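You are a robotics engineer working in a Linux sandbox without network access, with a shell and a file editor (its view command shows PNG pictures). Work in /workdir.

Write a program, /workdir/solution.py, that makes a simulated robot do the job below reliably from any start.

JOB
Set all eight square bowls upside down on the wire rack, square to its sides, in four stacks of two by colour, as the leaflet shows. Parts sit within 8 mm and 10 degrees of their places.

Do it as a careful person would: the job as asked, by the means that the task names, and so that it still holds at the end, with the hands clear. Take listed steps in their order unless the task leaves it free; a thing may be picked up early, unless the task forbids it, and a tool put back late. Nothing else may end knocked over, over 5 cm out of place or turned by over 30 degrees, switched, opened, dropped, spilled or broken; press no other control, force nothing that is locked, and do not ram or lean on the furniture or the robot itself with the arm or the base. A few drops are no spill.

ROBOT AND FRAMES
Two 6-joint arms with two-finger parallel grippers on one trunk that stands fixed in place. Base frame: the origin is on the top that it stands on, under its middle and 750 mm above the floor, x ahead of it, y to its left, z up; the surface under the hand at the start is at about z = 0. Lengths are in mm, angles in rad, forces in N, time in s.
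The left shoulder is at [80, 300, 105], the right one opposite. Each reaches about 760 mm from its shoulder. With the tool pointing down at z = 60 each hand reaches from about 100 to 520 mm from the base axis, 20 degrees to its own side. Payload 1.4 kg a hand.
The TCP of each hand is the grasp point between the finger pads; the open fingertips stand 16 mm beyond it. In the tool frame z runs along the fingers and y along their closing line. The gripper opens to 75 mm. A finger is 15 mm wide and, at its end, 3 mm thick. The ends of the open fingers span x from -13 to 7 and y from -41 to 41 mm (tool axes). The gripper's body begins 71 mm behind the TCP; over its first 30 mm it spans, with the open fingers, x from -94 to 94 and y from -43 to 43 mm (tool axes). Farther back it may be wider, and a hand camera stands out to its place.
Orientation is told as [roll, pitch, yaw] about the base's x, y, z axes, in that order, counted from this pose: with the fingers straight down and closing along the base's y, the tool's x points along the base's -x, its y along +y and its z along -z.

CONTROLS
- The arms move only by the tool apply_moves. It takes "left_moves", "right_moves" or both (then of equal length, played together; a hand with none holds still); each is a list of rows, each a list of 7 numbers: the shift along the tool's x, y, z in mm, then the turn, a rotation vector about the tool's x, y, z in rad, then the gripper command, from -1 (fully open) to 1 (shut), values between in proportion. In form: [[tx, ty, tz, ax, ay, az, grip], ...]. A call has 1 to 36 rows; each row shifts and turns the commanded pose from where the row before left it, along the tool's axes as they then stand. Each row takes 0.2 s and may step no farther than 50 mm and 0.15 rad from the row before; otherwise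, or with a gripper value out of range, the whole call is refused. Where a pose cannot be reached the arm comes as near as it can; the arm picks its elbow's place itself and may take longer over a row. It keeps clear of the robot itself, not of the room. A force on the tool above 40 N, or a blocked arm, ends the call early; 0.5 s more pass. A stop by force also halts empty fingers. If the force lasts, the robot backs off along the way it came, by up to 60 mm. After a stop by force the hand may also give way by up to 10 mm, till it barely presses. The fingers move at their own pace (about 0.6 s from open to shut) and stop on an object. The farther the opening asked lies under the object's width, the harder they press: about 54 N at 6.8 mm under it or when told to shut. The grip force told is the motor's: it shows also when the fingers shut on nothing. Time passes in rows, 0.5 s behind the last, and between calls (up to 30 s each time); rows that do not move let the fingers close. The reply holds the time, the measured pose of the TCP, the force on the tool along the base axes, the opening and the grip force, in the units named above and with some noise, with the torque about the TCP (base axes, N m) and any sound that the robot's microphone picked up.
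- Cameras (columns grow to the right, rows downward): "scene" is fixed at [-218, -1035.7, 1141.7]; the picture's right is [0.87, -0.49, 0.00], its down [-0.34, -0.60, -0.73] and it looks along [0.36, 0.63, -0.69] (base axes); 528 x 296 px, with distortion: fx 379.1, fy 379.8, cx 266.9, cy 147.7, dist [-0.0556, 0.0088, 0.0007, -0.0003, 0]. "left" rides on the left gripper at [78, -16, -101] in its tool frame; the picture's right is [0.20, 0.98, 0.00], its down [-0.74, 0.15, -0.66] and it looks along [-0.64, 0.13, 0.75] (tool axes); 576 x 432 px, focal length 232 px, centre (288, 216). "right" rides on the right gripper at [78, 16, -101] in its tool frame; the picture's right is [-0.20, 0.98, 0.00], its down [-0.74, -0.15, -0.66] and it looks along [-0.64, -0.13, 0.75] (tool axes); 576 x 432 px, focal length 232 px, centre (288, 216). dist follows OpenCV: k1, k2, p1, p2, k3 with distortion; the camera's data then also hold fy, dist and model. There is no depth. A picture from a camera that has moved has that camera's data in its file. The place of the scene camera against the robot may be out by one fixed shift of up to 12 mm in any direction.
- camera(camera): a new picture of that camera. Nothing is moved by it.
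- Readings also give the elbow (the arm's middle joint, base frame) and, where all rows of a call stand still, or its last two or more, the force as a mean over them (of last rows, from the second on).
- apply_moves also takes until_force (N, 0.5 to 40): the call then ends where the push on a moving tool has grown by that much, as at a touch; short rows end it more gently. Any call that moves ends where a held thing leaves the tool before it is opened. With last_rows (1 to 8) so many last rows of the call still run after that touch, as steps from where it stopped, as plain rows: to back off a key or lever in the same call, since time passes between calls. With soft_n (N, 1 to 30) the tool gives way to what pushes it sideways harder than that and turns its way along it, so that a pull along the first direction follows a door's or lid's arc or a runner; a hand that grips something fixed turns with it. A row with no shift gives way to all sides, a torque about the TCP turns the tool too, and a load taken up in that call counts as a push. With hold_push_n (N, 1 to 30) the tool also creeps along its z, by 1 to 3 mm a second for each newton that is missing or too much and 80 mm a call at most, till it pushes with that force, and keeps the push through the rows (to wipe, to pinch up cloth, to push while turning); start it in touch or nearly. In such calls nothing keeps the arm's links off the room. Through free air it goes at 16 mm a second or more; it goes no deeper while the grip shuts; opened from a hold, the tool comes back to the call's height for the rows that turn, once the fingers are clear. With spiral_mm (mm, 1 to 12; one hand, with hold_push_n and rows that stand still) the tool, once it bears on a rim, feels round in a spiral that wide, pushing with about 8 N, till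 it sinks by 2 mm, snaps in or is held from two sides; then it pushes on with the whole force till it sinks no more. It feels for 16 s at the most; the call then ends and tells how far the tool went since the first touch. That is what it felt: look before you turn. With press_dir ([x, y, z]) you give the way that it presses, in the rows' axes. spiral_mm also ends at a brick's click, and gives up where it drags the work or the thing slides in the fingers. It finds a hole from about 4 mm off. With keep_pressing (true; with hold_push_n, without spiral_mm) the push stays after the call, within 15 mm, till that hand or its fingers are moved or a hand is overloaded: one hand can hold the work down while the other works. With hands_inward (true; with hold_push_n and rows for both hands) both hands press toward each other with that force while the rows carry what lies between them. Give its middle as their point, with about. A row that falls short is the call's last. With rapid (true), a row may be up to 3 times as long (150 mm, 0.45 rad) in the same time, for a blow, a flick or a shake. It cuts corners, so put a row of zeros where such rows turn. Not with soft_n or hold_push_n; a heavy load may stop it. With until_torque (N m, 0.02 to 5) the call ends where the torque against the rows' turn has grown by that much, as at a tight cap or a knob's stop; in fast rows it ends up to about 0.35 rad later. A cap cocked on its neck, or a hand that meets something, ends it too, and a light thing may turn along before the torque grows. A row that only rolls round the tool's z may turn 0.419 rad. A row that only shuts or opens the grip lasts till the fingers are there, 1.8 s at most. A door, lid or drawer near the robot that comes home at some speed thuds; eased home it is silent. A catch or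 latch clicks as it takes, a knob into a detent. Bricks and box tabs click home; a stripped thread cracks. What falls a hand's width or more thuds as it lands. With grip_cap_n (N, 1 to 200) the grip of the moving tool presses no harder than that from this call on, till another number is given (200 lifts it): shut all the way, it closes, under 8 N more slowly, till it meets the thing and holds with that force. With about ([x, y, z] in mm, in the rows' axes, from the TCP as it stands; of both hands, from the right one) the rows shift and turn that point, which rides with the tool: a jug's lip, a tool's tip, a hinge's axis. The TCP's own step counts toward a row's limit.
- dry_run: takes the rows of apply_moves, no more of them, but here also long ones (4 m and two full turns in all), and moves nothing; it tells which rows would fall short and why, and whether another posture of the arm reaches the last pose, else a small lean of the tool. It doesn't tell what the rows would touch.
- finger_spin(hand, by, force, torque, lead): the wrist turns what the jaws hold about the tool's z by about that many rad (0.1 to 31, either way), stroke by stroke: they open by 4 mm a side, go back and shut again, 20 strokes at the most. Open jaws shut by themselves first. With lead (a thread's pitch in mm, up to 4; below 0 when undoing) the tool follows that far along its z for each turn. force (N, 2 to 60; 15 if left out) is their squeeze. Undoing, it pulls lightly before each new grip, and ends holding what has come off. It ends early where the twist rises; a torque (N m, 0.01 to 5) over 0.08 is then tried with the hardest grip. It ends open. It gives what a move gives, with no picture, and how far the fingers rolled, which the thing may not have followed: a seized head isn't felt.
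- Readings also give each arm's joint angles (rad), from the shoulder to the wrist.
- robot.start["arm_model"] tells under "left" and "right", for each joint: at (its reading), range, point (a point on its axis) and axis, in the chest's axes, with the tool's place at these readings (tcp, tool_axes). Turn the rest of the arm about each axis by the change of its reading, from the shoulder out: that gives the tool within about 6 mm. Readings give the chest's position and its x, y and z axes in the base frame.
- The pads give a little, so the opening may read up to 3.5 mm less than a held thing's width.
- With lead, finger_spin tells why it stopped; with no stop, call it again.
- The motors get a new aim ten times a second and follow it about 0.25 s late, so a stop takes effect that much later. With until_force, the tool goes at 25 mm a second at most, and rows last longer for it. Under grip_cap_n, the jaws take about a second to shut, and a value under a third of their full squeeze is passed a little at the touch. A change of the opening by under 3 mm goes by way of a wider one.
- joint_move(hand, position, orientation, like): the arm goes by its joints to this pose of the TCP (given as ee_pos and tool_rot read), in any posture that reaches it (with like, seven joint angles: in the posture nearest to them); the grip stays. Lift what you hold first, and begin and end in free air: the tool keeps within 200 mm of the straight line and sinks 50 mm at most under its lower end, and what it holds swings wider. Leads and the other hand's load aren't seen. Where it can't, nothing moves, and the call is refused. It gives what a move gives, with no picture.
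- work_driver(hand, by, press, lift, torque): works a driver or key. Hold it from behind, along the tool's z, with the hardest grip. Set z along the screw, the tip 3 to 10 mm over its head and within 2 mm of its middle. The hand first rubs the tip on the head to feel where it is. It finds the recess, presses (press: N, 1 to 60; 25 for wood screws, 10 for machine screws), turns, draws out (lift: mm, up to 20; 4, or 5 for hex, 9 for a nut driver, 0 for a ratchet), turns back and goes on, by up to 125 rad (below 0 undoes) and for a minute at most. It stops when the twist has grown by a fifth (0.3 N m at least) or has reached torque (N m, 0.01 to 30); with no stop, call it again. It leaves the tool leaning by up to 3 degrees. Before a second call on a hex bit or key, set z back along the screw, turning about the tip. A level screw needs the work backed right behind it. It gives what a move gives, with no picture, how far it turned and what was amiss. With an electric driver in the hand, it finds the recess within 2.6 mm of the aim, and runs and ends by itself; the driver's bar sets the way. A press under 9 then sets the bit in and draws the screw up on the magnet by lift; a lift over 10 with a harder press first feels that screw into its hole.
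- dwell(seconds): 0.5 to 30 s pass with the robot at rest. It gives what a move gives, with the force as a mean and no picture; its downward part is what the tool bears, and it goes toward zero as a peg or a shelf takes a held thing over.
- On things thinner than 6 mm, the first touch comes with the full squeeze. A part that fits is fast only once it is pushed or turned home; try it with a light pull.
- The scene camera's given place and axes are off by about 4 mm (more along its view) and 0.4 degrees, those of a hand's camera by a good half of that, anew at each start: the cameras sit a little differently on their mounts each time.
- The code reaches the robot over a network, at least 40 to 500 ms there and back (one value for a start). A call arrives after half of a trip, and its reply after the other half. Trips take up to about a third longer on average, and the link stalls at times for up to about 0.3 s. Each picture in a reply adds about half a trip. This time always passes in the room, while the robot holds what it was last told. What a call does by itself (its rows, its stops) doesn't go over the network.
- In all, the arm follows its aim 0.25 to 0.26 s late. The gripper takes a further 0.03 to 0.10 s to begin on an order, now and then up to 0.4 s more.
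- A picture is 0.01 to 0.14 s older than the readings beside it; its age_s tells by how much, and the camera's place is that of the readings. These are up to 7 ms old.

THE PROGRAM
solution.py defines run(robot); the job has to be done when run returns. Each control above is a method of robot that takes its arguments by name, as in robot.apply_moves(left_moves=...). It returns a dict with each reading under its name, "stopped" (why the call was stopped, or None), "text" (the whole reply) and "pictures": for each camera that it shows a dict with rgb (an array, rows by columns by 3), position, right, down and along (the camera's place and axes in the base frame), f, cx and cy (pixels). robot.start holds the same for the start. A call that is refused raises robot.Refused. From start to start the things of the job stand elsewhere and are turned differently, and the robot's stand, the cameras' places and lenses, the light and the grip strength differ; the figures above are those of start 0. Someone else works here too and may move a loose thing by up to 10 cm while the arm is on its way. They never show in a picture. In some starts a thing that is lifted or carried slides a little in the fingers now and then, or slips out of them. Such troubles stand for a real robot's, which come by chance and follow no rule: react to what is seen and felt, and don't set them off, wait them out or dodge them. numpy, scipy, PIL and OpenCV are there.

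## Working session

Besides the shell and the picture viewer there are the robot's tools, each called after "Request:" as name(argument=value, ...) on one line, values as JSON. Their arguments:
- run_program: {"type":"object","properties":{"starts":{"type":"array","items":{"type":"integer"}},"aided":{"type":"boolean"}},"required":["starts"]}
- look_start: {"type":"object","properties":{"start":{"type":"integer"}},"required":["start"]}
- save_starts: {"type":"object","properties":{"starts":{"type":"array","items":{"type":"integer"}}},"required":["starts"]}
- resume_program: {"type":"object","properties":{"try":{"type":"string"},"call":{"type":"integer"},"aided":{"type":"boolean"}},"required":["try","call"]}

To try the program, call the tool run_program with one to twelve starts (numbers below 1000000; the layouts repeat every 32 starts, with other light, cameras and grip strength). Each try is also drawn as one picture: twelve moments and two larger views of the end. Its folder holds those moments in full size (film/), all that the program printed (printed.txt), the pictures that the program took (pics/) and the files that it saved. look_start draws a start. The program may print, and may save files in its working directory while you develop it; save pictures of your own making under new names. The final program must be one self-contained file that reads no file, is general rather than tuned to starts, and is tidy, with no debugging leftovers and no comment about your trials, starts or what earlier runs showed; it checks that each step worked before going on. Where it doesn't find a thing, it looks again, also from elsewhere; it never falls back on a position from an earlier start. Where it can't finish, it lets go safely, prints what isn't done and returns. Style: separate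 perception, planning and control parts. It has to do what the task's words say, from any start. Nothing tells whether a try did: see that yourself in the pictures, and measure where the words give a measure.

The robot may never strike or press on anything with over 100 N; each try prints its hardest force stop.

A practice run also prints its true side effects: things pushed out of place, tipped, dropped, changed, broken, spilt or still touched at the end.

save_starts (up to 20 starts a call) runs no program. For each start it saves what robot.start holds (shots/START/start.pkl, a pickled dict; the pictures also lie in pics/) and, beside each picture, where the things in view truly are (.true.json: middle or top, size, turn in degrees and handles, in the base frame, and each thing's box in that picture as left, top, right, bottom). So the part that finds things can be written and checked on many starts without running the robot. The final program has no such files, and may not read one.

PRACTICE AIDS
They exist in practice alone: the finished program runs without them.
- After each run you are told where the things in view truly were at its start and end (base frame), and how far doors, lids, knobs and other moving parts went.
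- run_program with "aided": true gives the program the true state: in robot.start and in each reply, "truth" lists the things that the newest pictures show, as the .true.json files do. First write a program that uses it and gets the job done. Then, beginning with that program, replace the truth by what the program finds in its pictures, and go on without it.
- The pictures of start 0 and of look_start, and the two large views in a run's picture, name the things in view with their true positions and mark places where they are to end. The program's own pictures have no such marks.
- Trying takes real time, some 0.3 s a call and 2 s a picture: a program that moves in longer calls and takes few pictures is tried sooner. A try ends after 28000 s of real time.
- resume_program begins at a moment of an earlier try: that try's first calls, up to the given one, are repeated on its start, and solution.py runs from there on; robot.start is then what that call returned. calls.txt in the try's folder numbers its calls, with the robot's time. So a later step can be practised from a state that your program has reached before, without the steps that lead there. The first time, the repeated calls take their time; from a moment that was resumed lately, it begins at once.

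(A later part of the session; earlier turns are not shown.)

```bash
cd /workdir; cat src/a_geometry.py src/b1_things.py src/b2_robot.py src/c1_view.py
```

```text
"""Sets eight square bowls upside down on the wire rack, in four stacks of two by colour.

One hand pinches a bowl's wall and turns it over. The other takes it by its base and sets it on
the rack, while the first one watches. Lengths are in mm and angles in rad.
"""
import collections
import copy
import itertools

import cv2
import numpy as np
from scipy import ndimage
from scipy.spatial.transform import Rotation


class Setback(Exception):
    """A step did not go as planned; what is seen and felt decides how to go on."""


class NoWay(Setback):
    """No free posture or path was found, and nothing has moved."""


# ----------------------------------------------------------------------------
# Geometry: a pose is a 4x4 matrix, a doubt the covariance of a small step of it
# ----------------------------------------------------------------------------

def frame(rot=np.eye(3), pos=(0, 0, 0)):
    pose = np.zeros(np.broadcast_shapes(np.shape(rot)[:-2], np.shape(pos)[:-1]) + (4, 4))
    pose[..., :3, :3], pose[..., :3, 3], pose[..., 3, 3] = rot, pos, 1
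    return pose


def shift(x=0.0, y=0.0, z=0.0):
    return frame(pos=np.stack(np.broadcast_arrays(x, y, z), -1))


def turn(x=0.0, y=0.0, z=0.0):
    return frame(Rotation.from_rotvec(np.stack(np.broadcast_arrays(x, y, z), -1)).as_matrix())


def inverse(pose):
    back = np.swapaxes(pose[..., :3, :3], -1, -2)
    return frame(back, -(back @ pose[..., :3, 3:])[..., 0])


def carry(pose, points):
    return np.asarray(points, float) @ pose[:3, :3].T + pose[:3, 3]


def step_between(a, b):
    """Shift and rotation vector, along the axes of a, that lead from a to b."""
    delta = inverse(a) @ b
    return np.concatenate([delta[..., :3, 3], Rotation.from_matrix(delta[..., :3, :3]).as_rotvec()], -1)


def stepped(pose, step):
    return pose @ frame(Rotation.from_rotvec(step[..., 3:]).as_matrix(), step[..., :3])


def apart(a, b):
    """Distance in mm and angle in degrees between poses."""
    step = step_between(a, b)
    return np.linalg.norm(step[..., :3], axis=-1), np.degrees(np.linalg.norm(step[..., 3:], axis=-1))


def unit(vectors):
    vectors = np.asarray(vectors, float)
    return vectors / np.maximum(np.linalg.norm(vectors, axis=-1, keepdims=True), 1e-9)


def lattice(*axes):
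    return np.array(list(itertools.product(*axes)), float)


def doubt(mm, degrees):
    """The doubt of a pose that is known to about so many mm and degrees."""
    return np.diag(np.r_[np.broadcast_to(mm, 3), np.radians(np.broadcast_to(degrees, 3))] ** 2)


def handed_on(frame_doubt, pose):
    """What the doubt of a frame means for a body at that pose in it."""
    back = inverse(pose)
    rot, cross = back[:3, :3], np.cross(back[:3, 3], back[:3, :3].T).T
    lever = np.block([[rot, cross], [np.zeros((3, 3)), rot]])
    return lever @ frame_doubt @ lever.T
# ----------------------------------------------------------------------------
# The things of the job
# ----------------------------------------------------------------------------

COLOURS = {"pink": (0.42, 0.01), "yellow": (0.49, 0.38), "green": (-0.02, 0.68), "blue": (-0.42, -0.2)}
BOWL_HEIGHT = 44.0
NESTING = 10.0
# Height over the foot, half width and squareness of the outer wall.
BOWL_PROFILE = np.array([(-0.3, 25, 5.2), (2, 26.6, 4.6), (3.5, 29.7, 4.4), (6, 33.0, 4.15), (9, 35.6, 3.8),
                         (13, 38.2, 3.45), (18, 40.5, 3.1), (25, 42.8, 3.0), (34, 45.1, 2.95), (42.4, 46.8, 2.82)])
UPSIDE_DOWN = turn(x=np.pi)
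QUARTERS = turn(z=np.arange(4) * np.pi / 2)

# The rack's frame lies on the table under its middle, with y along the wires.
RACK_BARS = np.array([
    (-105.5, 155.4, 160.2, 105.5, 166.6, 171), (-105.5, -163.4, 160.2, 105.5, -152.2, 171),
    (96.2, -152.4, 145.2, 103.8, 155.6, 152.6), (-104, -152.4, 144.9, -96.6, 155.6, 152.1),
    (94.8, 154.6, 5, 105.5, 165.6, 160), (94.5, -163.7, 5, 105.5, -152.6, 160),
    (-105.5, 154.6, 5, -95, 165.9, 160), (-105.5, -163.7, 5, -94.8, -152.6, 160)]).reshape(-1, 2, 3)
RACK_HALF = np.array([105.5, 165.0])
WIRE_PITCH, WIRE_RADIUS, WIRE_HEIGHT = 16.57, 1.4, 148.0
RACK_WIRES = np.array([((x, -143, WIRE_HEIGHT), (x, 153, WIRE_HEIGHT)) for x in 78.8 - WIRE_PITCH * np.arange(11)]
                      + [((-95, y, 145.3), (95, y, 145.3)) for y in (138.6, -43.1, -132.3)])
DECK = WIRE_HEIGHT + WIRE_RADIUS

# The leaflet: where the stacks stand on the rack, and the order of colours and layers.
STACKS = {"blue": (48, -55), "pink": (48, 63), "green": (-48, -55), "yellow": (-48, 63)}
ORDER = [(colour, layer) for layer in (0, 1) for colour in STACKS]


def bowl_shape(count=64):
    """Points all over a bowl's outer wall. Its frame lies in its middle, with z toward its mouth."""
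    angles = np.arange(count) * 2 * np.pi / count
    height, half, power = BOWL_PROFILE.T[..., None]
    radius = half / (np.abs(np.cos(angles)) ** power + np.abs(np.sin(angles)) ** power) ** (1 / power)
    points = np.stack([radius * np.cos(angles), radius * np.sin(angles), height + 0 * angles - BOWL_HEIGHT / 2], -1)
    return points.reshape(-1, 3)


BOWL_SHAPE = bowl_shape()
PAIR_SHAPE = np.vstack([BOWL_SHAPE, BOWL_SHAPE[-64:] + (0, 0, NESTING)])


def resting(x, y, support, yaw, mouth_up):
    """The pose of a bowl that lies flat at that height."""
    return shift(x, y, support + BOWL_HEIGHT / 2) @ turn(z=yaw) @ (np.eye(4) if mouth_up else UPSIDE_DOWN)


def alike(pose, model):
    """Of a bowl's four like poses, the one nearest to a model."""
    poses = pose @ QUARTERS
    return poses[np.argmin(apart(model, poses)[1])]
# ----------------------------------------------------------------------------
# The robot's shape and kinematics
# ----------------------------------------------------------------------------

HANDS = ("left", "right")
OTHER = {"left": "right", "right": "left"}
TOOL_DOWN = np.diag([-1.0, 1.0, -1.0])
WIDE_OPEN = 75.0
# Along the tool's z: a finger's far and near edge in x, and its thickness.
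FINGER = np.array([(14.6, -7.1, 5.85, 2.5), (9.9, -11.0, 5.93, 3.36), (-0.1, -19.2, 6.1, 4.98),
                   (-13.1, -29.9, 6.3, 7.21), (-28.1, -42.2, 6.56, 13.24), (-43.1, -54.5, 6.8, 19.26),
                   (-57.0, -66.0, 7.0, 27.0), (-72.0, -75.0, -6.0, 26.0)])
GRIPPER_BODY = lattice((-80, -12), (-50, 50), (-68, -100))
ARM_BALLS = 10


def finger_corners(opening, side, heights):
    """Corners of a finger's sections in the tool frame: inner far, inner near, outer near, outer far."""
    far, near, thick = (np.interp(-np.asarray(heights), -FINGER[:, 0], FINGER[:, k]) for k in (1, 2, 3))
    inner = side * (opening / 2 + 0.029 * (FINGER[0, 0] - heights))
    outer = side * (opening / 2 + thick)
    return np.stack([np.c_[x, y, heights] for x, y in ((far, inner), (near, inner), (near, outer), (far, outer))], 1)


def hand_bodies(opening):
    """The hand as convex bodies in the tool frame."""
    bodies = [GRIPPER_BODY]
    for side in (1, -1):
        corners = finger_corners(opening, side, FINGER[:, 0])
        bodies += [corners[a:b].reshape(-1, 3) for a, b in ((0, 4), (3, 8))]
    return bodies


def wrist_balls(hand):
    """Balls (x, y, z, radius) that cover a hand's motor and camera, in its tool frame."""
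    side = -1 if hand == "left" else 1
    return np.array([(-44, 0, -118, 32), (-44, 0, -150, 32), (88, 18 * side, -112, 20)]
                    + [(x, 0.2 * x * side, -114, 11) for x in (0, 20, 40, 60)])


def hand_balls(hand, opening):
    """Balls that cover a whole hand."""
    balls = [(x, y, -86, 27) for x in (-68, -20) for y in (-22, 22)]
    for x, out, z, radius in ((0, 1, 11, 6), (-8, 2, 5, 7), (0, 2, -2, 7), (-17, 3, -8, 8), (-2, 3, -15, 9),
                              (-27, 5, -20, 9), (-3, 7, -31, 11), (-22, 7, -33, 12), (-40, 8, -37, 12),
                              (-7, 12, -54, 16), (-32, 12, -56, 16), (-55, 12, -56, 16)):
        balls += [(x, way * (opening / 2 + out), z, radius) for way in (1, -1)]
    return np.vstack([wrist_balls(hand), balls])


class Kinematics:
    """One arm, with the joints: swing, shoulder, elbow, wrist pitch, wrist yaw, roll."""

    def __init__(self, start, hand):
        model = start["arm_model"][hand]
        used = [0, 1, 3, 4, 5, 6]
        chest = np.array(start["chest position"]).round()
        points = np.array(model["point"])[used] + chest
        axes = unit(np.array(model["axis"])[used])
        reads, ranges = np.array(model["at"])[used], np.array(model["range"])[used]
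        tool = frame(np.array(model["tool_axes"]).T, np.array(model["tcp"]) + chest)
        wrist = points[5] + axes[5] * ((points[4] - points[5]) @ axes[5])
        self.base = np.r_[points[0, :2], points[1, 2]]
        self.reach = np.linalg.norm(points[1, :2] - points[0, :2])
        self.upper = np.linalg.norm(points[2] - points[1])
        self.fore = np.linalg.norm(points[3] - points[2])
        self.neck = np.linalg.norm(wrist - points[3])
        self.offsets, self.stand = np.zeros(6), shift(*self.base)
        self.tip = shift(*(carry(inverse(tool), wrist) * [-1, 0, -1]))
        sense = np.sign([axes[0, 2], 1, 1, 1, -axes[4] @ tool[:3, 0], axes[5] @ tool[:3, 2]])
        ends = self.joints(tool)[:, None] + sense[:, None] * (ranges - reads[:, None])
        self.low, self.high = ends.min(axis=1), ends.max(axis=1)
        self.low[2] = max(self.low[2], 0.15)

    def corrected(self, errors):
        """The same arm with offsets of its joints, a step of its stand and a step of its tool."""
        arm = copy.copy(self)
        arm.offsets, arm.stand, arm.tip = errors[:6], stepped(self.stand, errors[6:12]), stepped(self.tip, errors[12:])
        return arm

    def joints(self, poses):
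        """Joint angles for tool poses; NaN where the arm is too short."""
        poses = inverse(self.stand) @ poses @ inverse(self.tip)
        rot, wrist = poses[..., :3, :3], poses[..., :3, 3]
        swing = np.arctan2(wrist[..., 1], wrist[..., 0])
        out = np.stack([np.cos(swing), np.sin(swing), 0 * swing], -1)
        side = np.stack([-np.sin(swing), np.cos(swing), 0 * swing], -1)
        along = rot[..., 2]
        yaw = np.arcsin(np.clip((along * side).sum(-1), -1, 1))
        pitch = (np.arctan2((along * out).sum(-1), along[..., 2]) + np.pi / 2) % (2 * np.pi) - np.pi / 2
        hinge = np.cos(pitch)[..., None] * out - np.sin(pitch)[..., None] * np.array([0, 0, 1.0])
        roll = np.arctan2(-(rot[..., 1] * hinge).sum(-1), (rot[..., 0] * hinge).sum(-1))
        r = np.hypot(wrist[..., 0], wrist[..., 1]) - self.reach - self.neck * np.sin(pitch)
        z = wrist[..., 2] - self.neck * np.cos(pitch)
        bend = (r * r + z * z - self.upper ** 2 - self.fore ** 2) / (2 * self.upper * self.fore)
        elbow = np.where(np.abs(bend) <= 1, np.arccos(np.clip(bend, -1, 1)), np.nan)
        shoulder = np.arctan2(r, z) - np.arctan2(self.fore * np.sin(elbow), self.upper + self.fore * np.cos(elbow))
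        return np.stack([swing, shoulder, elbow, pitch - shoulder - elbow, yaw, roll], -1) - self.offsets

    def chain(self, joints):
        """Shoulder, elbow, knuckle and wrist points, the wrist yaw's axis and the tool's pose."""
        swing, shoulder, elbow, pitch, yaw, roll = np.moveaxis(joints + self.offsets, -1, 0)[..., None]
        ahead, left, up, origin = self.stand[:3].T
        out, side = np.cos(swing) * ahead + np.sin(swing) * left, np.cos(swing) * left - np.sin(swing) * ahead

        def leaning(angle):
            return np.sin(angle) * out + np.cos(angle) * up

        pitch = shoulder + elbow + pitch
        points = [origin + self.reach * out]
        for length, angle in ((self.upper, shoulder), (self.fore, shoulder + elbow), (self.neck, pitch)):
            points.append(points[-1] + length * leaning(angle))
        hinge = leaning(pitch + np.pi / 2)
        along = np.cos(yaw) * leaning(pitch) + np.sin(yaw) * side
        x_axis = np.cos(roll) * hinge + np.sin(roll) * np.cross(along, hinge)
        return points, hinge, frame(np.stack([x_axis, np.cross(along, x_axis), along], -1), points[-1]) @ self.tip

    def pose(self, joints):
        return self.chain(joints)[2]

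    def slack(self, joints):
        """The least distance of any joint from an end of its range."""
        return np.nan_to_num(np.minimum(joints - self.low, self.high - joints).min(-1), nan=-1.0)

    def balls(self, joints, on_hand):
        """Middles and radii of balls that cover the arm and what its hand bears, for any number of postures."""
        (shoulder, elbow, knuckle, wrist), hinge, poses = self.chain(joints)
        spots = [(shoulder + (elbow - shoulder) * t, 46) for t in (0.5, 0.75)]
        spots += [(elbow + (knuckle - elbow) * t, r) for t, r in ((0, 60), (0.25, 66), (0.5, 56), (0.75, 46), (1, 42))]
        spots += [(wrist - 48 * hinge, 38), (0.5 * (wrist + knuckle) - 25 * hinge, 36), (wrist, 34)]
        hand = on_hand[:, :3] @ np.swapaxes(poses[..., :3, :3], -1, -2) + poses[..., None, :3, 3]
        middles = np.concatenate([np.stack([spot for spot, _ in spots], -2), hand], -2)
        return middles, np.r_[[radius for _, radius in spots], on_hand[:, 3]]
# ----------------------------------------------------------------------------
# Perception
# ----------------------------------------------------------------------------

def chroma(rgb):
    """Colour as a point of the plane, grey at the origin, apart from brightness."""
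    red, green, blue = rgb[..., 0], rgb[..., 1], rgb[..., 2]
    top = np.maximum(np.maximum(red, green), blue) + 8
    return np.stack([(red - 0.5 * (green + blue)) / top, 0.866 * (green - blue) / top], -1)


def sample(image, pixels):
    """Bilinear samples of an image at pixels of any shape."""
    flat = np.asarray(pixels, np.float32).reshape(-1, 2)
    grid = np.resize(flat, (len(flat) // 512 + 1, 512, 2))
    values = cv2.remap(image, grid, None, cv2.INTER_LINEAR, borderMode=cv2.BORDER_REPLICATE)
    return values.reshape((-1,) + image.shape[2:])[:len(flat)].reshape(np.shape(pixels)[:-1] + image.shape[2:])


class View:
    """A picture, freed of distortion, with the pose that was told for its camera."""

    def __init__(self, picture, white=None):
        self.focal = np.array([picture["f"], picture.get("fy", picture["f"])])
        self.middle = np.array([picture["cx"], picture["cy"]]) - 0.5
        self.rgb = np.asarray(picture["rgb"], np.float32)
        if np.any(picture.get("dist", 0)):
            lens = np.array([[self.focal[0], 0, self.middle[0]], [0, self.focal[1], self.middle[1]], [0, 0, 1]])
            self.rgb = cv2.undistort(self.rgb, lens, np.array(picture["dist"], float))
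        axes = np.array([picture["right"], picture["down"], picture["along"]]).T
        self.pose = frame(Rotation.from_matrix(axes).as_matrix(), picture["position"])
        self.size = np.array(self.rgb.shape[1::-1])
        self.hidden = np.zeros(self.rgb.shape[:2], np.uint8)
        self.white = self.find_white() if white is None else white
        self.soft = cv2.GaussianBlur(self.rgb, (0, 0), 0.7)
        self.shades = np.log(self.soft + 25)
        self.chroma = chroma(self.soft * (self.white.mean() / self.white).astype(np.float32))
        self._likeness = {}

    def find_white(self):
        """The colour of the bright, nearly grey things, chiefly the table."""
        pixels = self.rgb[::4, ::4].reshape(-1, 3)
        pixels = pixels[np.linalg.norm(chroma(pixels), axis=1) < 0.3]
        level = pixels.mean(axis=1)
        bright = pixels[(level >= np.percentile(level, 45)) & (level <= np.percentile(level, 92))]
        return np.maximum(np.median(bright, axis=0), 1.0)

    def likeness(self, colour):
        """About 1 where the picture has that bowl colour and 0 where it is grey."""
        if colour not in self._likeness:
            aim = np.array(COLOURS[colour], np.float32)
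            aim /= aim @ aim
            along, across = self.chroma @ aim, np.abs(self.chroma @ np.array([-aim[1], aim[0]]))
            self._likeness[colour] = np.clip(along - 2.0 * np.maximum(across - 0.15, 0), -0.2, 0.9).astype(np.float32)
        return self._likeness[colour]

    def project(self, points):
        """Pixels of points that are given in the camera's frame."""
        return points[..., :2] / np.maximum(points[..., 2:], 1.0) * self.focal + self.middle

    def rays(self, pixels):
        flat = (np.asarray(pixels, float) - self.middle) / self.focal
        return np.concatenate([flat, np.ones_like(flat[..., :1])], -1)

    def shows(self, pixels, border=3):
        """Which pixels lie in the picture and behind no known thing."""
        inside = ((pixels >= border) & (pixels <= self.size - 1 - border)).all(axis=-1)
        cells = np.clip(np.round(pixels), 0, self.size - 1).astype(int)
        return inside & (self.hidden[cells[..., 1], cells[..., 0]] == 0)

    def covered(self, bodies, grow=0):
        """Mask of convex bodies, each a set of points in the camera's frame."""
        mask = np.zeros_like(self.hidden)
        for points in bodies:
            points = points[points[:, 2] > 8]
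            if len(points) >= 3:
                pixels = np.clip(self.project(points), -4000, 4000)
                cv2.fillConvexPoly(mask, cv2.convexHull(np.round(pixels * 8).astype(np.int32)), 1, shift=3)
        if grow:
            mask = cv2.dilate(mask, cv2.getStructuringElement(cv2.MORPH_ELLIPSE, (2 * grow + 1, 2 * grow + 1)))
        return mask

    def normal_slopes(self, pose, points, normals):
        """How many pixels points move along their normals for a step of the body's pose."""
        seen = carry(pose, points)
        scaled = normals * self.focal / seen[:, 2:]
        pull = np.c_[scaled, -(scaled * seen[:, :2]).sum(axis=1) / seen[:, 2]] @ pose[:3, :3]
        return np.c_[pull, np.cross(points, pull)]


class Fit:
    """A body's pose in a camera's frame, its doubt, how much of the body was seen and how well it matched."""

    def __init__(self, pose, pose_doubt, seen, matched):
        self.pose, self.doubt, self.seen, self.matched = pose, pose_doubt, seen, matched

    def surprises(self, expected, expected_doubt):
        step = step_between(expected, self.pose)
        return step @ np.linalg.solve(expected_doubt + self.doubt, step) > 20


def robust_step(slopes, gaps, weights, scale, pull, information):
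    """Gauss-Newton step that closes the gaps, ignores stray ones and heeds a prior."""
    step = np.zeros(len(pull))
    for _ in range(4):
        trust = weights / (1 + ((gaps - slopes @ step) / scale) ** 2) ** 2
        normal = slopes.T @ (slopes * trust[:, None]) + information
        step = np.linalg.solve(normal, slopes.T @ (trust * gaps) + information @ pull)
    return step, normal


def refine_edges(view, pixels, normals):
    """Offsets along the normals to where the colour is halfway between its two sides."""
    offsets = np.arange(-3, 3.01, 0.5)
    colours = sample(view.rgb, pixels[:, None] + offsets[:, None] * normals[:, None])
    inner, outer = colours[:, :2].mean(axis=1), colours[:, -2:].mean(axis=1)
    change = inner - outer
    share = ((colours - outer[:, None]) * change[:, None]).sum(-1) / ((change ** 2).sum(-1)[:, None] + 1)
    return 0.5 * (np.clip(share, 0, 1).sum(axis=1) - len(offsets) / 2)
```

```bash
cd /workdir; cat src/c2_fingers.py src/c3_bowls.py src/c4_rack.py src/c5_world.py
```

```text
def finger_outline(view, tool, opening):
    """Points on the edges of both fingers that the hand's camera sees, with pixels and normals."""
    points, ahead = [], []
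    for side in (1, -1):
        tip = finger_corners(opening, side, FINGER[:1, 0])[0]
        lines = [finger_corners(opening, side, np.linspace(13.5, -26, 25))[:, 0],
                 finger_corners(opening, side, np.linspace(13.5, -42, 31))[:, 2],
                 np.linspace(tip[0], tip[1], 7)[1:]]
        points += [line[:-1] for line in lines]
        ahead += [line[1:] for line in lines]
    points = np.vstack(points)
    pixels = view.project(carry(tool, points))
    along = unit(view.project(carry(tool, np.vstack(ahead))) - pixels)
    return points, pixels, np.c_[along[:, 1], -along[:, 0]]


def find_camera_mount(view, told_tool, opening):
    """The camera's true pose in the tool frame, from where its picture shows the open fingers."""
    told = inverse(view.pose) @ told_tool

    def contrast(spots, normals):
        return np.linalg.norm(sample(view.shades, spots + normals) - sample(view.shades, spots - normals), axis=-1)

    _, pixels, normals = finger_outline(view, told, opening)
    shifts = lattice(range(-16, 17, 2), range(-16, 17, 2))
    best = shifts[np.minimum(contrast(pixels + shifts[:, None], 2 * normals), 1.5).mean(axis=1).argmax()]
    error = np.r_[told[:3, :3].T @ np.r_[0.55 * best, 0], 0, 0, 0]
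    for reach in (7, 6, 5, 4, 3, 3, 3, 2, 2, 2):
        tool = stepped(told, error)
        points, pixels, normals = finger_outline(view, tool, opening)
        offsets = np.arange(-reach, reach + 0.1, 0.5)
        strength = contrast(pixels[:, None] + offsets[:, None] * normals[:, None], normals[:, None])
        gaps = offsets[strength.argmax(axis=1)]
        gaps += np.clip(refine_edges(view, pixels + gaps[:, None] * normals, normals), -1, 1)
        found = strength.max(axis=1) > 0.25
        error += robust_step(view.normal_slopes(tool, points, normals), gaps, 4.0 * found, max(0.6, reach / 2.5),
                             -error, np.linalg.inv(doubt(2.5, 0.3)))[0]
    return inverse(stepped(told, error * (np.mean(found & (np.abs(gaps) < 1)) > 0.5)))
EDGE_LOSS = 0.45


def bowl_outline(view, pose, count=120, shape=BOWL_SHAPE):
    """Evenly spaced points of a bowl's outline: on the bowl, as pixels, and their outward normals."""
    pixels = view.project(carry(pose, shape))
    hull = cv2.convexHull(pixels.astype(np.float32), returnPoints=False)[:, 0]
    after = np.roll(hull, -1)
    sides = pixels[after] - pixels[hull]
    lengths = np.maximum(np.linalg.norm(sides, axis=1), 1e-6)
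    ends = np.cumsum(lengths)
    marks = (np.arange(count) + 0.5) * ends[-1] / count
    k = np.searchsorted(ends, marks)
    share = (1 - (ends[k] - marks) / lengths[k])[:, None]
    points = shape[hull[k]] * (1 - share) + shape[after[k]] * share
    return points, view.project(carry(pose, points)), unit(np.c_[sides[k, 1], -sides[k, 0]])


def bowl_share(view, pose, colour=None):
    """How much of a bowl at that pose would be seen; with a colour, how much of what is seen has it."""
    if pose[2, 3] < 55:
        return 0.0
    _, pixels, _ = bowl_outline(view, pose, 40)
    middle = pixels.mean(axis=0)
    pixels = middle + np.array([0.4, 0.7, 0.9])[:, None, None] * (pixels - middle)
    seen = view.shows(pixels)
    if colour is None:
        return seen.mean()
    return (seen & (sample(view.likeness(colour), pixels) > 0.3)).sum() / max(seen.sum(), 1)


def find_bowl_edges(view, colour, pixels, normals, reach):
    """Along each normal, the offset at which a colour ends for good, and how far that can be trusted.

    Glare whitens parts of a bowl, so close by it is the sharp edge at or beyond the colour's end that counts.
    """
    offsets = np.arange(-reach - 3, reach + 3.01)
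    spots = pixels[:, None] + offsets[:, None] * normals[:, None]
    clear = view.shows(spots)
    ahead = np.maximum.accumulate((sample(view.likeness(colour), spots) * clear)[:, ::-1], axis=1)[:, ::-1]
    falls = ahead[:, 1:-5] - ahead[:, 5:-1]
    strength = np.minimum(falls / 0.4, 1.5) * (falls > 0.16) * (ahead[:, 1:-5] > 0.35)
    if reach <= 4:
        shades = sample(view.shades, spots)
        edges = np.linalg.norm(shades[:, 2:-4] - shades[:, 4:-2], axis=-1)
        glare = (shades[:, 1:-5].mean(axis=-1) > np.log(view.white.mean())) & (ahead[:, 5:-1] < 0.35) & (edges > 0.3)
        strength = np.maximum(strength, 0.8 * glare) * edges / (edges + 0.15)
    strength *= clear[:, :-6] & clear[:, 3:-3] & clear[:, 6:]
    offsets = offsets[3:-3]
    best = np.argmax(strength * (1 - 0.4 * (offsets / reach) ** 2), axis=1)
    gaps = offsets[best]
    if reach <= 4:
        gaps = gaps + np.clip(refine_edges(view, pixels + gaps[:, None] * normals, normals), -1, 1) + EDGE_LOSS
    return gaps, np.minimum(2 * strength[np.arange(len(best)), best], 1)


def fit_bowl(view, colour, guess, guess_doubt, shape=BOWL_SHAPE):
    """Moves a guessed bowl, or a nested pair, until its outline lies on the edge of its colour."""
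    information = np.linalg.inv(guess_doubt)
    pose, widest = guess, np.clip(24 * view.focal[0] / np.linalg.norm(guess[:3, 3]), 6, 24)
    for reach in np.r_[np.geomspace(widest, 3, 6).round(), 3, 2, 2]:
        points, pixels, normals = bowl_outline(view, pose, shape=shape)
        gaps, trust = find_bowl_edges(view, colour, pixels, normals, reach)
        noise = max(0.7, reach / 3.0)
        step, normal = robust_step(view.normal_slopes(pose, points, normals), gaps, trust * 0.5 / noise ** 2,
                                   1.5 * noise, step_between(pose, guess), information)
        pose = stepped(pose, step)
    seen = view.shows(pixels + 4 * normals) & view.shows(pixels - 4 * normals)
    matched = (seen & (trust > 0.4) & (np.abs(gaps) < 1.5)).sum() / max(seen.sum(), 1)
    return Fit(pose, np.linalg.inv(normal), seen.mean(), matched)


def find_patches(view, colour, taken):
    """Middles of the patches of a colour that lie outside a mask, the largest first."""
    patches = cv2.morphologyEx((view.likeness(colour) > 0.4).astype(np.uint8), cv2.MORPH_CLOSE, np.ones((5, 5)))
    depth = cv2.distanceTransform(np.pad(patches & (taken == 0), 1), cv2.DIST_L2, 5)[1:-1, 1:-1]
    found = []
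    while depth.max() > 5 and len(found) < 6:
        radius, pixel = depth.max(), np.unravel_index(depth.argmax(), depth.shape)[::-1]
        found.append(np.array(pixel, float))
        cv2.circle(depth, tuple(map(int, pixel)), int(2 * radius), 0, -1)
    return found
RACK_MATCH = 0.07


def rack_lines(eye):
    """The rack's wires and those edges of its bars that face an eye, as ends and radii."""
    lines = [(*ends, WIRE_RADIUS) for ends in RACK_WIRES]
    for bar in RACK_BARS:
        along = np.argmax(bar[1] - bar[0])
        first, second = (along + 1) % 3, (along + 2) % 3
        for i, j in itertools.product((0, 1), repeat=2):
            if (eye[first] > bar[i, first]) == i or (eye[second] > bar[j, second]) == j:
                ends = bar.copy()
                ends[:, first], ends[:, second] = bar[i, first], bar[j, second]
                lines.append((*ends, 0.0))
    return lines


def rack_profiles(view, pose, reach):
    """For short pieces of the rack's lines: their middles, normals, and how well each pixel offset suits them."""
    pieces = []
    for start, end, radius in rack_lines(inverse(pose)[:3, 3]):
        marks = np.linspace(start, end, int(np.linalg.norm(end - start) / 24) + 1)
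        pieces += [np.r_[a, b, radius] for a, b in zip(marks, marks[1:])]
    pieces = np.array(pieces)
    first, last = carry(pose, pieces[:, :3]), carry(pose, pieces[:, 3:6])
    a, b = view.project(first), view.project(last)
    lengths = np.linalg.norm(b - a, axis=1)
    use = (np.minimum(first[:, 2], last[:, 2]) > 30) & (lengths > 4) & view.shows((a + b) / 2, 6)
    pieces, a, b, lengths = pieces[use], a[use], b[use], lengths[use]
    along = unit(b - a)
    normals = np.c_[along[:, 1], -along[:, 0]]
    offsets = np.arange(-reach - 10, reach + 10.1, 0.5)
    spots = (a + b)[:, None] / 2 + (np.minimum(lengths, 30)[:, None] * np.linspace(-0.45, 0.45, 6))[..., None] \
        * along[:, None]
    spots = spots[:, None] + offsets[:, None, None] * normals[:, None, None]
    shades = sample(view.shades, spots).mean(axis=2)
    edges = np.linalg.norm(np.roll(shades, 1, axis=1) - np.roll(shades, -1, axis=1), axis=-1)
    edges = edges / (edges + 0.06)
    half = np.round(2 * pieces[:, 6] * view.focal[0] / first[use, 2]).astype(int).clip(2, 16) * (pieces[:, 6] > 0)
    rows, columns = np.arange(len(pieces))[:, None], np.arange(len(offsets))
    suits = np.sqrt(edges[rows, (columns - half[:, None]) % len(offsets)]
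                    * edges[rows, (columns + half[:, None]) % len(offsets)])
    suits -= ndimage.uniform_filter1d(suits, 25, axis=1)
    suits *= ndimage.minimum_filter1d(view.shows(spots).all(axis=2).astype(np.float32), 9, axis=1)
    weights = np.sqrt(np.minimum(lengths, 30) / 30)[:, None]
    return (pieces[:, :3] + pieces[:, 3:6]) / 2, normals, (weights * suits[:, 20:-20]).astype(np.float32)


def anneal(slopes, profiles, pull, information, blurs, count):
    """The step of a pose that lays most pieces on their peaks, by a search from coarse to fine."""
    random = np.random.default_rng(0)
    middle, rows = profiles.shape[1] // 2, np.arange(len(profiles)) * profiles.shape[1]
    stiffness = slopes.T @ slopes / len(slopes)

    def jitter(normal):
        return random.standard_normal((count, 6)) @ np.linalg.cholesky(np.linalg.inv(normal)).T

    steps = jitter(information + stiffness / (middle / 3) ** 2)
    for blur in blurs:
        table = ndimage.gaussian_filter1d(ndimage.maximum_filter1d(profiles, 2 * int(blur) + 1, axis=1), blur, axis=1)
        table[:, [0, -1]] = 0
        cells = np.clip((2 * steps @ slopes.T + middle + 0.5).astype(np.int32), 0, 2 * middle)
        scores = table.ravel()[cells + rows].sum(axis=1) - 0.3 * (((steps - pull) @ information) * (steps - pull)).sum(1)
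        elite = steps[np.argsort(-scores)[:count // 12]]
        steps = np.resize(elite, (count, 6)) + jitter(4 * information + stiffness / (0.35 * blur) ** 2)
        steps[:len(elite)] = elite
    return elite[0]


def fit_rack(view, guess, guess_doubt, reaches):
    """Moves a guessed rack until its wires and bars lie on lines of the picture."""
    pose, information = guess, np.linalg.inv(guess_doubt)
    for reach in reaches:
        points, normals, profiles = rack_profiles(view, pose, reach)
        if len(points) < 12:
            return Fit(guess, guess_doubt, 0.0, 0.0)
        blurs = np.geomspace(min(reach / 4, 5), 1, 6 + reach // 3)
        profiles[np.abs(points[:, 2] - WIRE_HEIGHT) < 0.01] *= 0.5
        pose = stepped(pose, anneal(view.normal_slopes(pose, points, normals), profiles,
                                    step_between(pose, guess), information, blurs, 150 * reach))
    for reach in (3, 2, 2):
        points, normals, profiles = rack_profiles(view, pose, reach)
        if len(points) < 12:
            return Fit(guess, guess_doubt, 0.0, 0.0)
        peaks = np.maximum(profiles - 0.6 * profiles.max(axis=1, keepdims=True), 1e-6)
        gaps = peaks @ np.arange(-reach, reach + 0.1, 0.5) / peaks.sum(axis=1)
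        weights = np.clip(profiles.max(axis=1) / 0.2, 0, 1) ** 2
        step, normal = robust_step(view.normal_slopes(pose, points, normals), gaps, weights, 1.2,
                                   step_between(pose, guess), information)
        pose = stepped(pose, step)
    wires = np.abs(points[:, 2] - WIRE_HEIGHT) < 0.01
    peaks = profiles[:, 2 * reach - 1:2 * reach + 2].mean(axis=1)
    scores = [peaks[group].sum() / (group.sum() + 15) for group in (wires, ~wires)]
    return Fit(pose, np.linalg.inv(normal), len(points) / 300, 0.25 * scores[0] + 0.75 * scores[1])


def find_rack(view, guesses, guess_doubt, reaches):
    """The best fit from several guesses. The wires look alike, so it is tried some wires farther on, too."""
    best = max((fit_rack(view, guess, guess_doubt, reaches) for guess in guesses), key=lambda fit: fit.matched)
    loose = guess_doubt + doubt((20, 5, 0), 0)
    for _ in range(3):
        rivals = [fit_rack(view, best.pose @ shift(x=k * WIRE_PITCH), loose, (10,)) for k in (-3, -2, -1, 1, 2, 3)]
        rivals = [fit for fit in rivals if fit.matched > best.matched and apart(fit.pose, best.pose)[0] > 8]
        if not rivals:
            break
        best = max(rivals, key=lambda fit: fit.matched)
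    return best
SIGHT = 580.0


class Limb:
    """What is known of one arm: its kinematics as told and as calibrated, its posture and its camera."""

    def __init__(self, start, name):
        self.name = name
        self.told = self.model = Kinematics(start, name)
        self.note(start)
        view = View(start["pictures"][name])
        self.white = view.white
        self.told_mount = inverse(self.tool) @ view.pose
        self.mount = find_camera_mount(view, self.tool, self.width)

    def note(self, reading):
        rot = Rotation.from_euler("xyz", reading[self.name + "_tool_rot"]).as_matrix() @ TOOL_DOWN
        self.joints = self.told.joints(frame(rot, reading[self.name + "_ee_pos"]))
        self.width = reading[self.name + "_grip_width"]
        self.angles = reading[self.name + "_joint angles"]

    @property
    def tool(self):
        return self.model.pose(self.joints)

    def bodies(self):
        """The arm and its hand as convex bodies in the base frame; the hand's come first."""
        spokes = unit(lattice((-1, 0, 1), (-1, 0, 1), (-1, 0, 1)))
        balls = zip(*self.model.balls(self.joints, wrist_balls(self.name)))
        tool = self.tool
        return [carry(tool, body) for body in hand_bodies(self.width)] + [m + r * spokes for m, r in balls]


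class Calibration:
    """The errors of both arms and the rack's place, estimated together from sightings of the rack."""

    ARM = np.r_[np.radians([2.0] * 6), [6.0] * 3, np.radians([0.5] * 3), [1.0] * 3, np.radians([0.3] * 3)]
    RACK = np.array([25.0, 25.0, 0.1])
    CREEP = np.r_[0.02 * ARM, 0.02 * ARM, 0.3, 0.3, 0.001]

    def __init__(self):
        self.state = np.zeros(39)
        self.doubt = np.diag(np.r_[self.ARM, self.ARM, self.RACK] ** 2)

    @staticmethod
    def arm(limb, state):
        return limb.told.corrected(state[18 * HANDS.index(limb.name):][:18])

    @staticmethod
    def rack(state):
        return shift(*state[36:38]) @ turn(z=state[38])

    def move_rack(self, pose):
        """Forgets where the rack was, and takes it to be near that pose."""
        self.state[36:] = *pose[:2, 3], np.arctan2(pose[1, 0], pose[0, 0])
        self.doubt[36:], self.doubt[:, 36:] = 0, 0
        self.doubt[36:, 36:] = np.diag(self.RACK ** 2)

    def expect(self, limb, state):
        """The rack's pose in a hand's camera, and its slopes by the state."""
        poses = np.array([inverse(self.arm(limb, s).pose(limb.joints) @ limb.mount) @ self.rack(s)
                          for s in np.vstack([state, state + 1e-4 * np.eye(len(state))])])
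        return poses[0], step_between(poses[0], poses[1:]).T / 1e-4

    def update(self, limb, seen, noise):
        """An iterated Kalman step for one sighting."""
        state, before = self.state, self.doubt + np.diag(self.CREEP ** 2)
        for _ in range(3):
            expected, slopes = self.expect(limb, state)
            gain = before @ slopes.T @ np.linalg.inv(slopes @ before @ slopes.T + noise)
            state = self.state + gain @ (step_between(expected, seen) + slopes @ (state - self.state))
        after = before - gain @ slopes @ before
        self.state, self.doubt = state, (after + after.T) / 2


class HandView(View):
    """A hand's picture, with its camera's pose as calibrated and the arms as they stood before it."""

    def __init__(self, picture, limb, other):
        super().__init__(picture, limb.white)
        limb.joints = limb.told.joints(self.pose @ inverse(limb.told_mount))
        self.limb, self.pose = limb, limb.tool @ limb.mount
        self.doubt, self.on_rack = doubt(2.0, 0.6), False
        self.own_hand = self.covered([self.own(body) for body in limb.bodies()[:10]], 2)
        self.other_arm = [self.own(body) for body in other.bodies()]

    def own(self, points):
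        """Points of the base frame in the camera's frame."""
        return carry(inverse(self.pose), points)

    def arms(self, within=np.inf):
        """Mask of the own hand, and of what is nearer than so far of the other arm."""
        near = [body for body in self.other_arm if np.linalg.norm(body.mean(axis=0)) < within]
        return self.own_hand | self.covered(near, 2)

    def ray(self, pixel):
        return self.pose[:3, :3] @ unit(self.rays(pixel))

    def in_plain_sight(self, points):
        """At which points a bowl would have been found in this picture."""
        self.hidden = cv2.dilate(self.arms(), np.ones((31, 31)))
        points = self.own(points)
        near = (points[:, 2] > 80) & (np.linalg.norm(points, axis=1) < SIGHT - 60)
        return near & self.shows(self.project(points), 45)


class Bowl:
    """A bowl. While a limb holds it, local is its pose in that tool's frame; else in the base frame."""

    def __init__(self, colour, pose, pose_doubt=None, support=None):
        self.colour, self.local, self.doubt, self.support = colour, pose, pose_doubt, support
        self.holder = self.grasp = None
        self.sightings, self.misses, self.placed, self.tried = 0, 0, False, []

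    @property
    def pose(self):
        return self.local if self.holder is None else self.holder.tool @ self.local

    @property
    def middle(self):
        return self.pose[:3, 3]

    @property
    def mouth_up(self):
        return self.pose[2, 2] > 0

    @property
    def body(self):
        return carry(self.pose, BOWL_SHAPE[::4])

    def move_to(self, pose):
        self.local = pose if self.holder is None else inverse(self.holder.tool) @ pose

    def levelled(self, support):
        """Its pose if it lay flat at that height."""
        pose = self.pose
        edge = pose[:2, np.argmin(np.abs(pose[2, :2]))]
        return alike(resting(*pose[:2, 3], support, np.arctan2(edge[1], edge[0]), self.mouth_up), pose)
```

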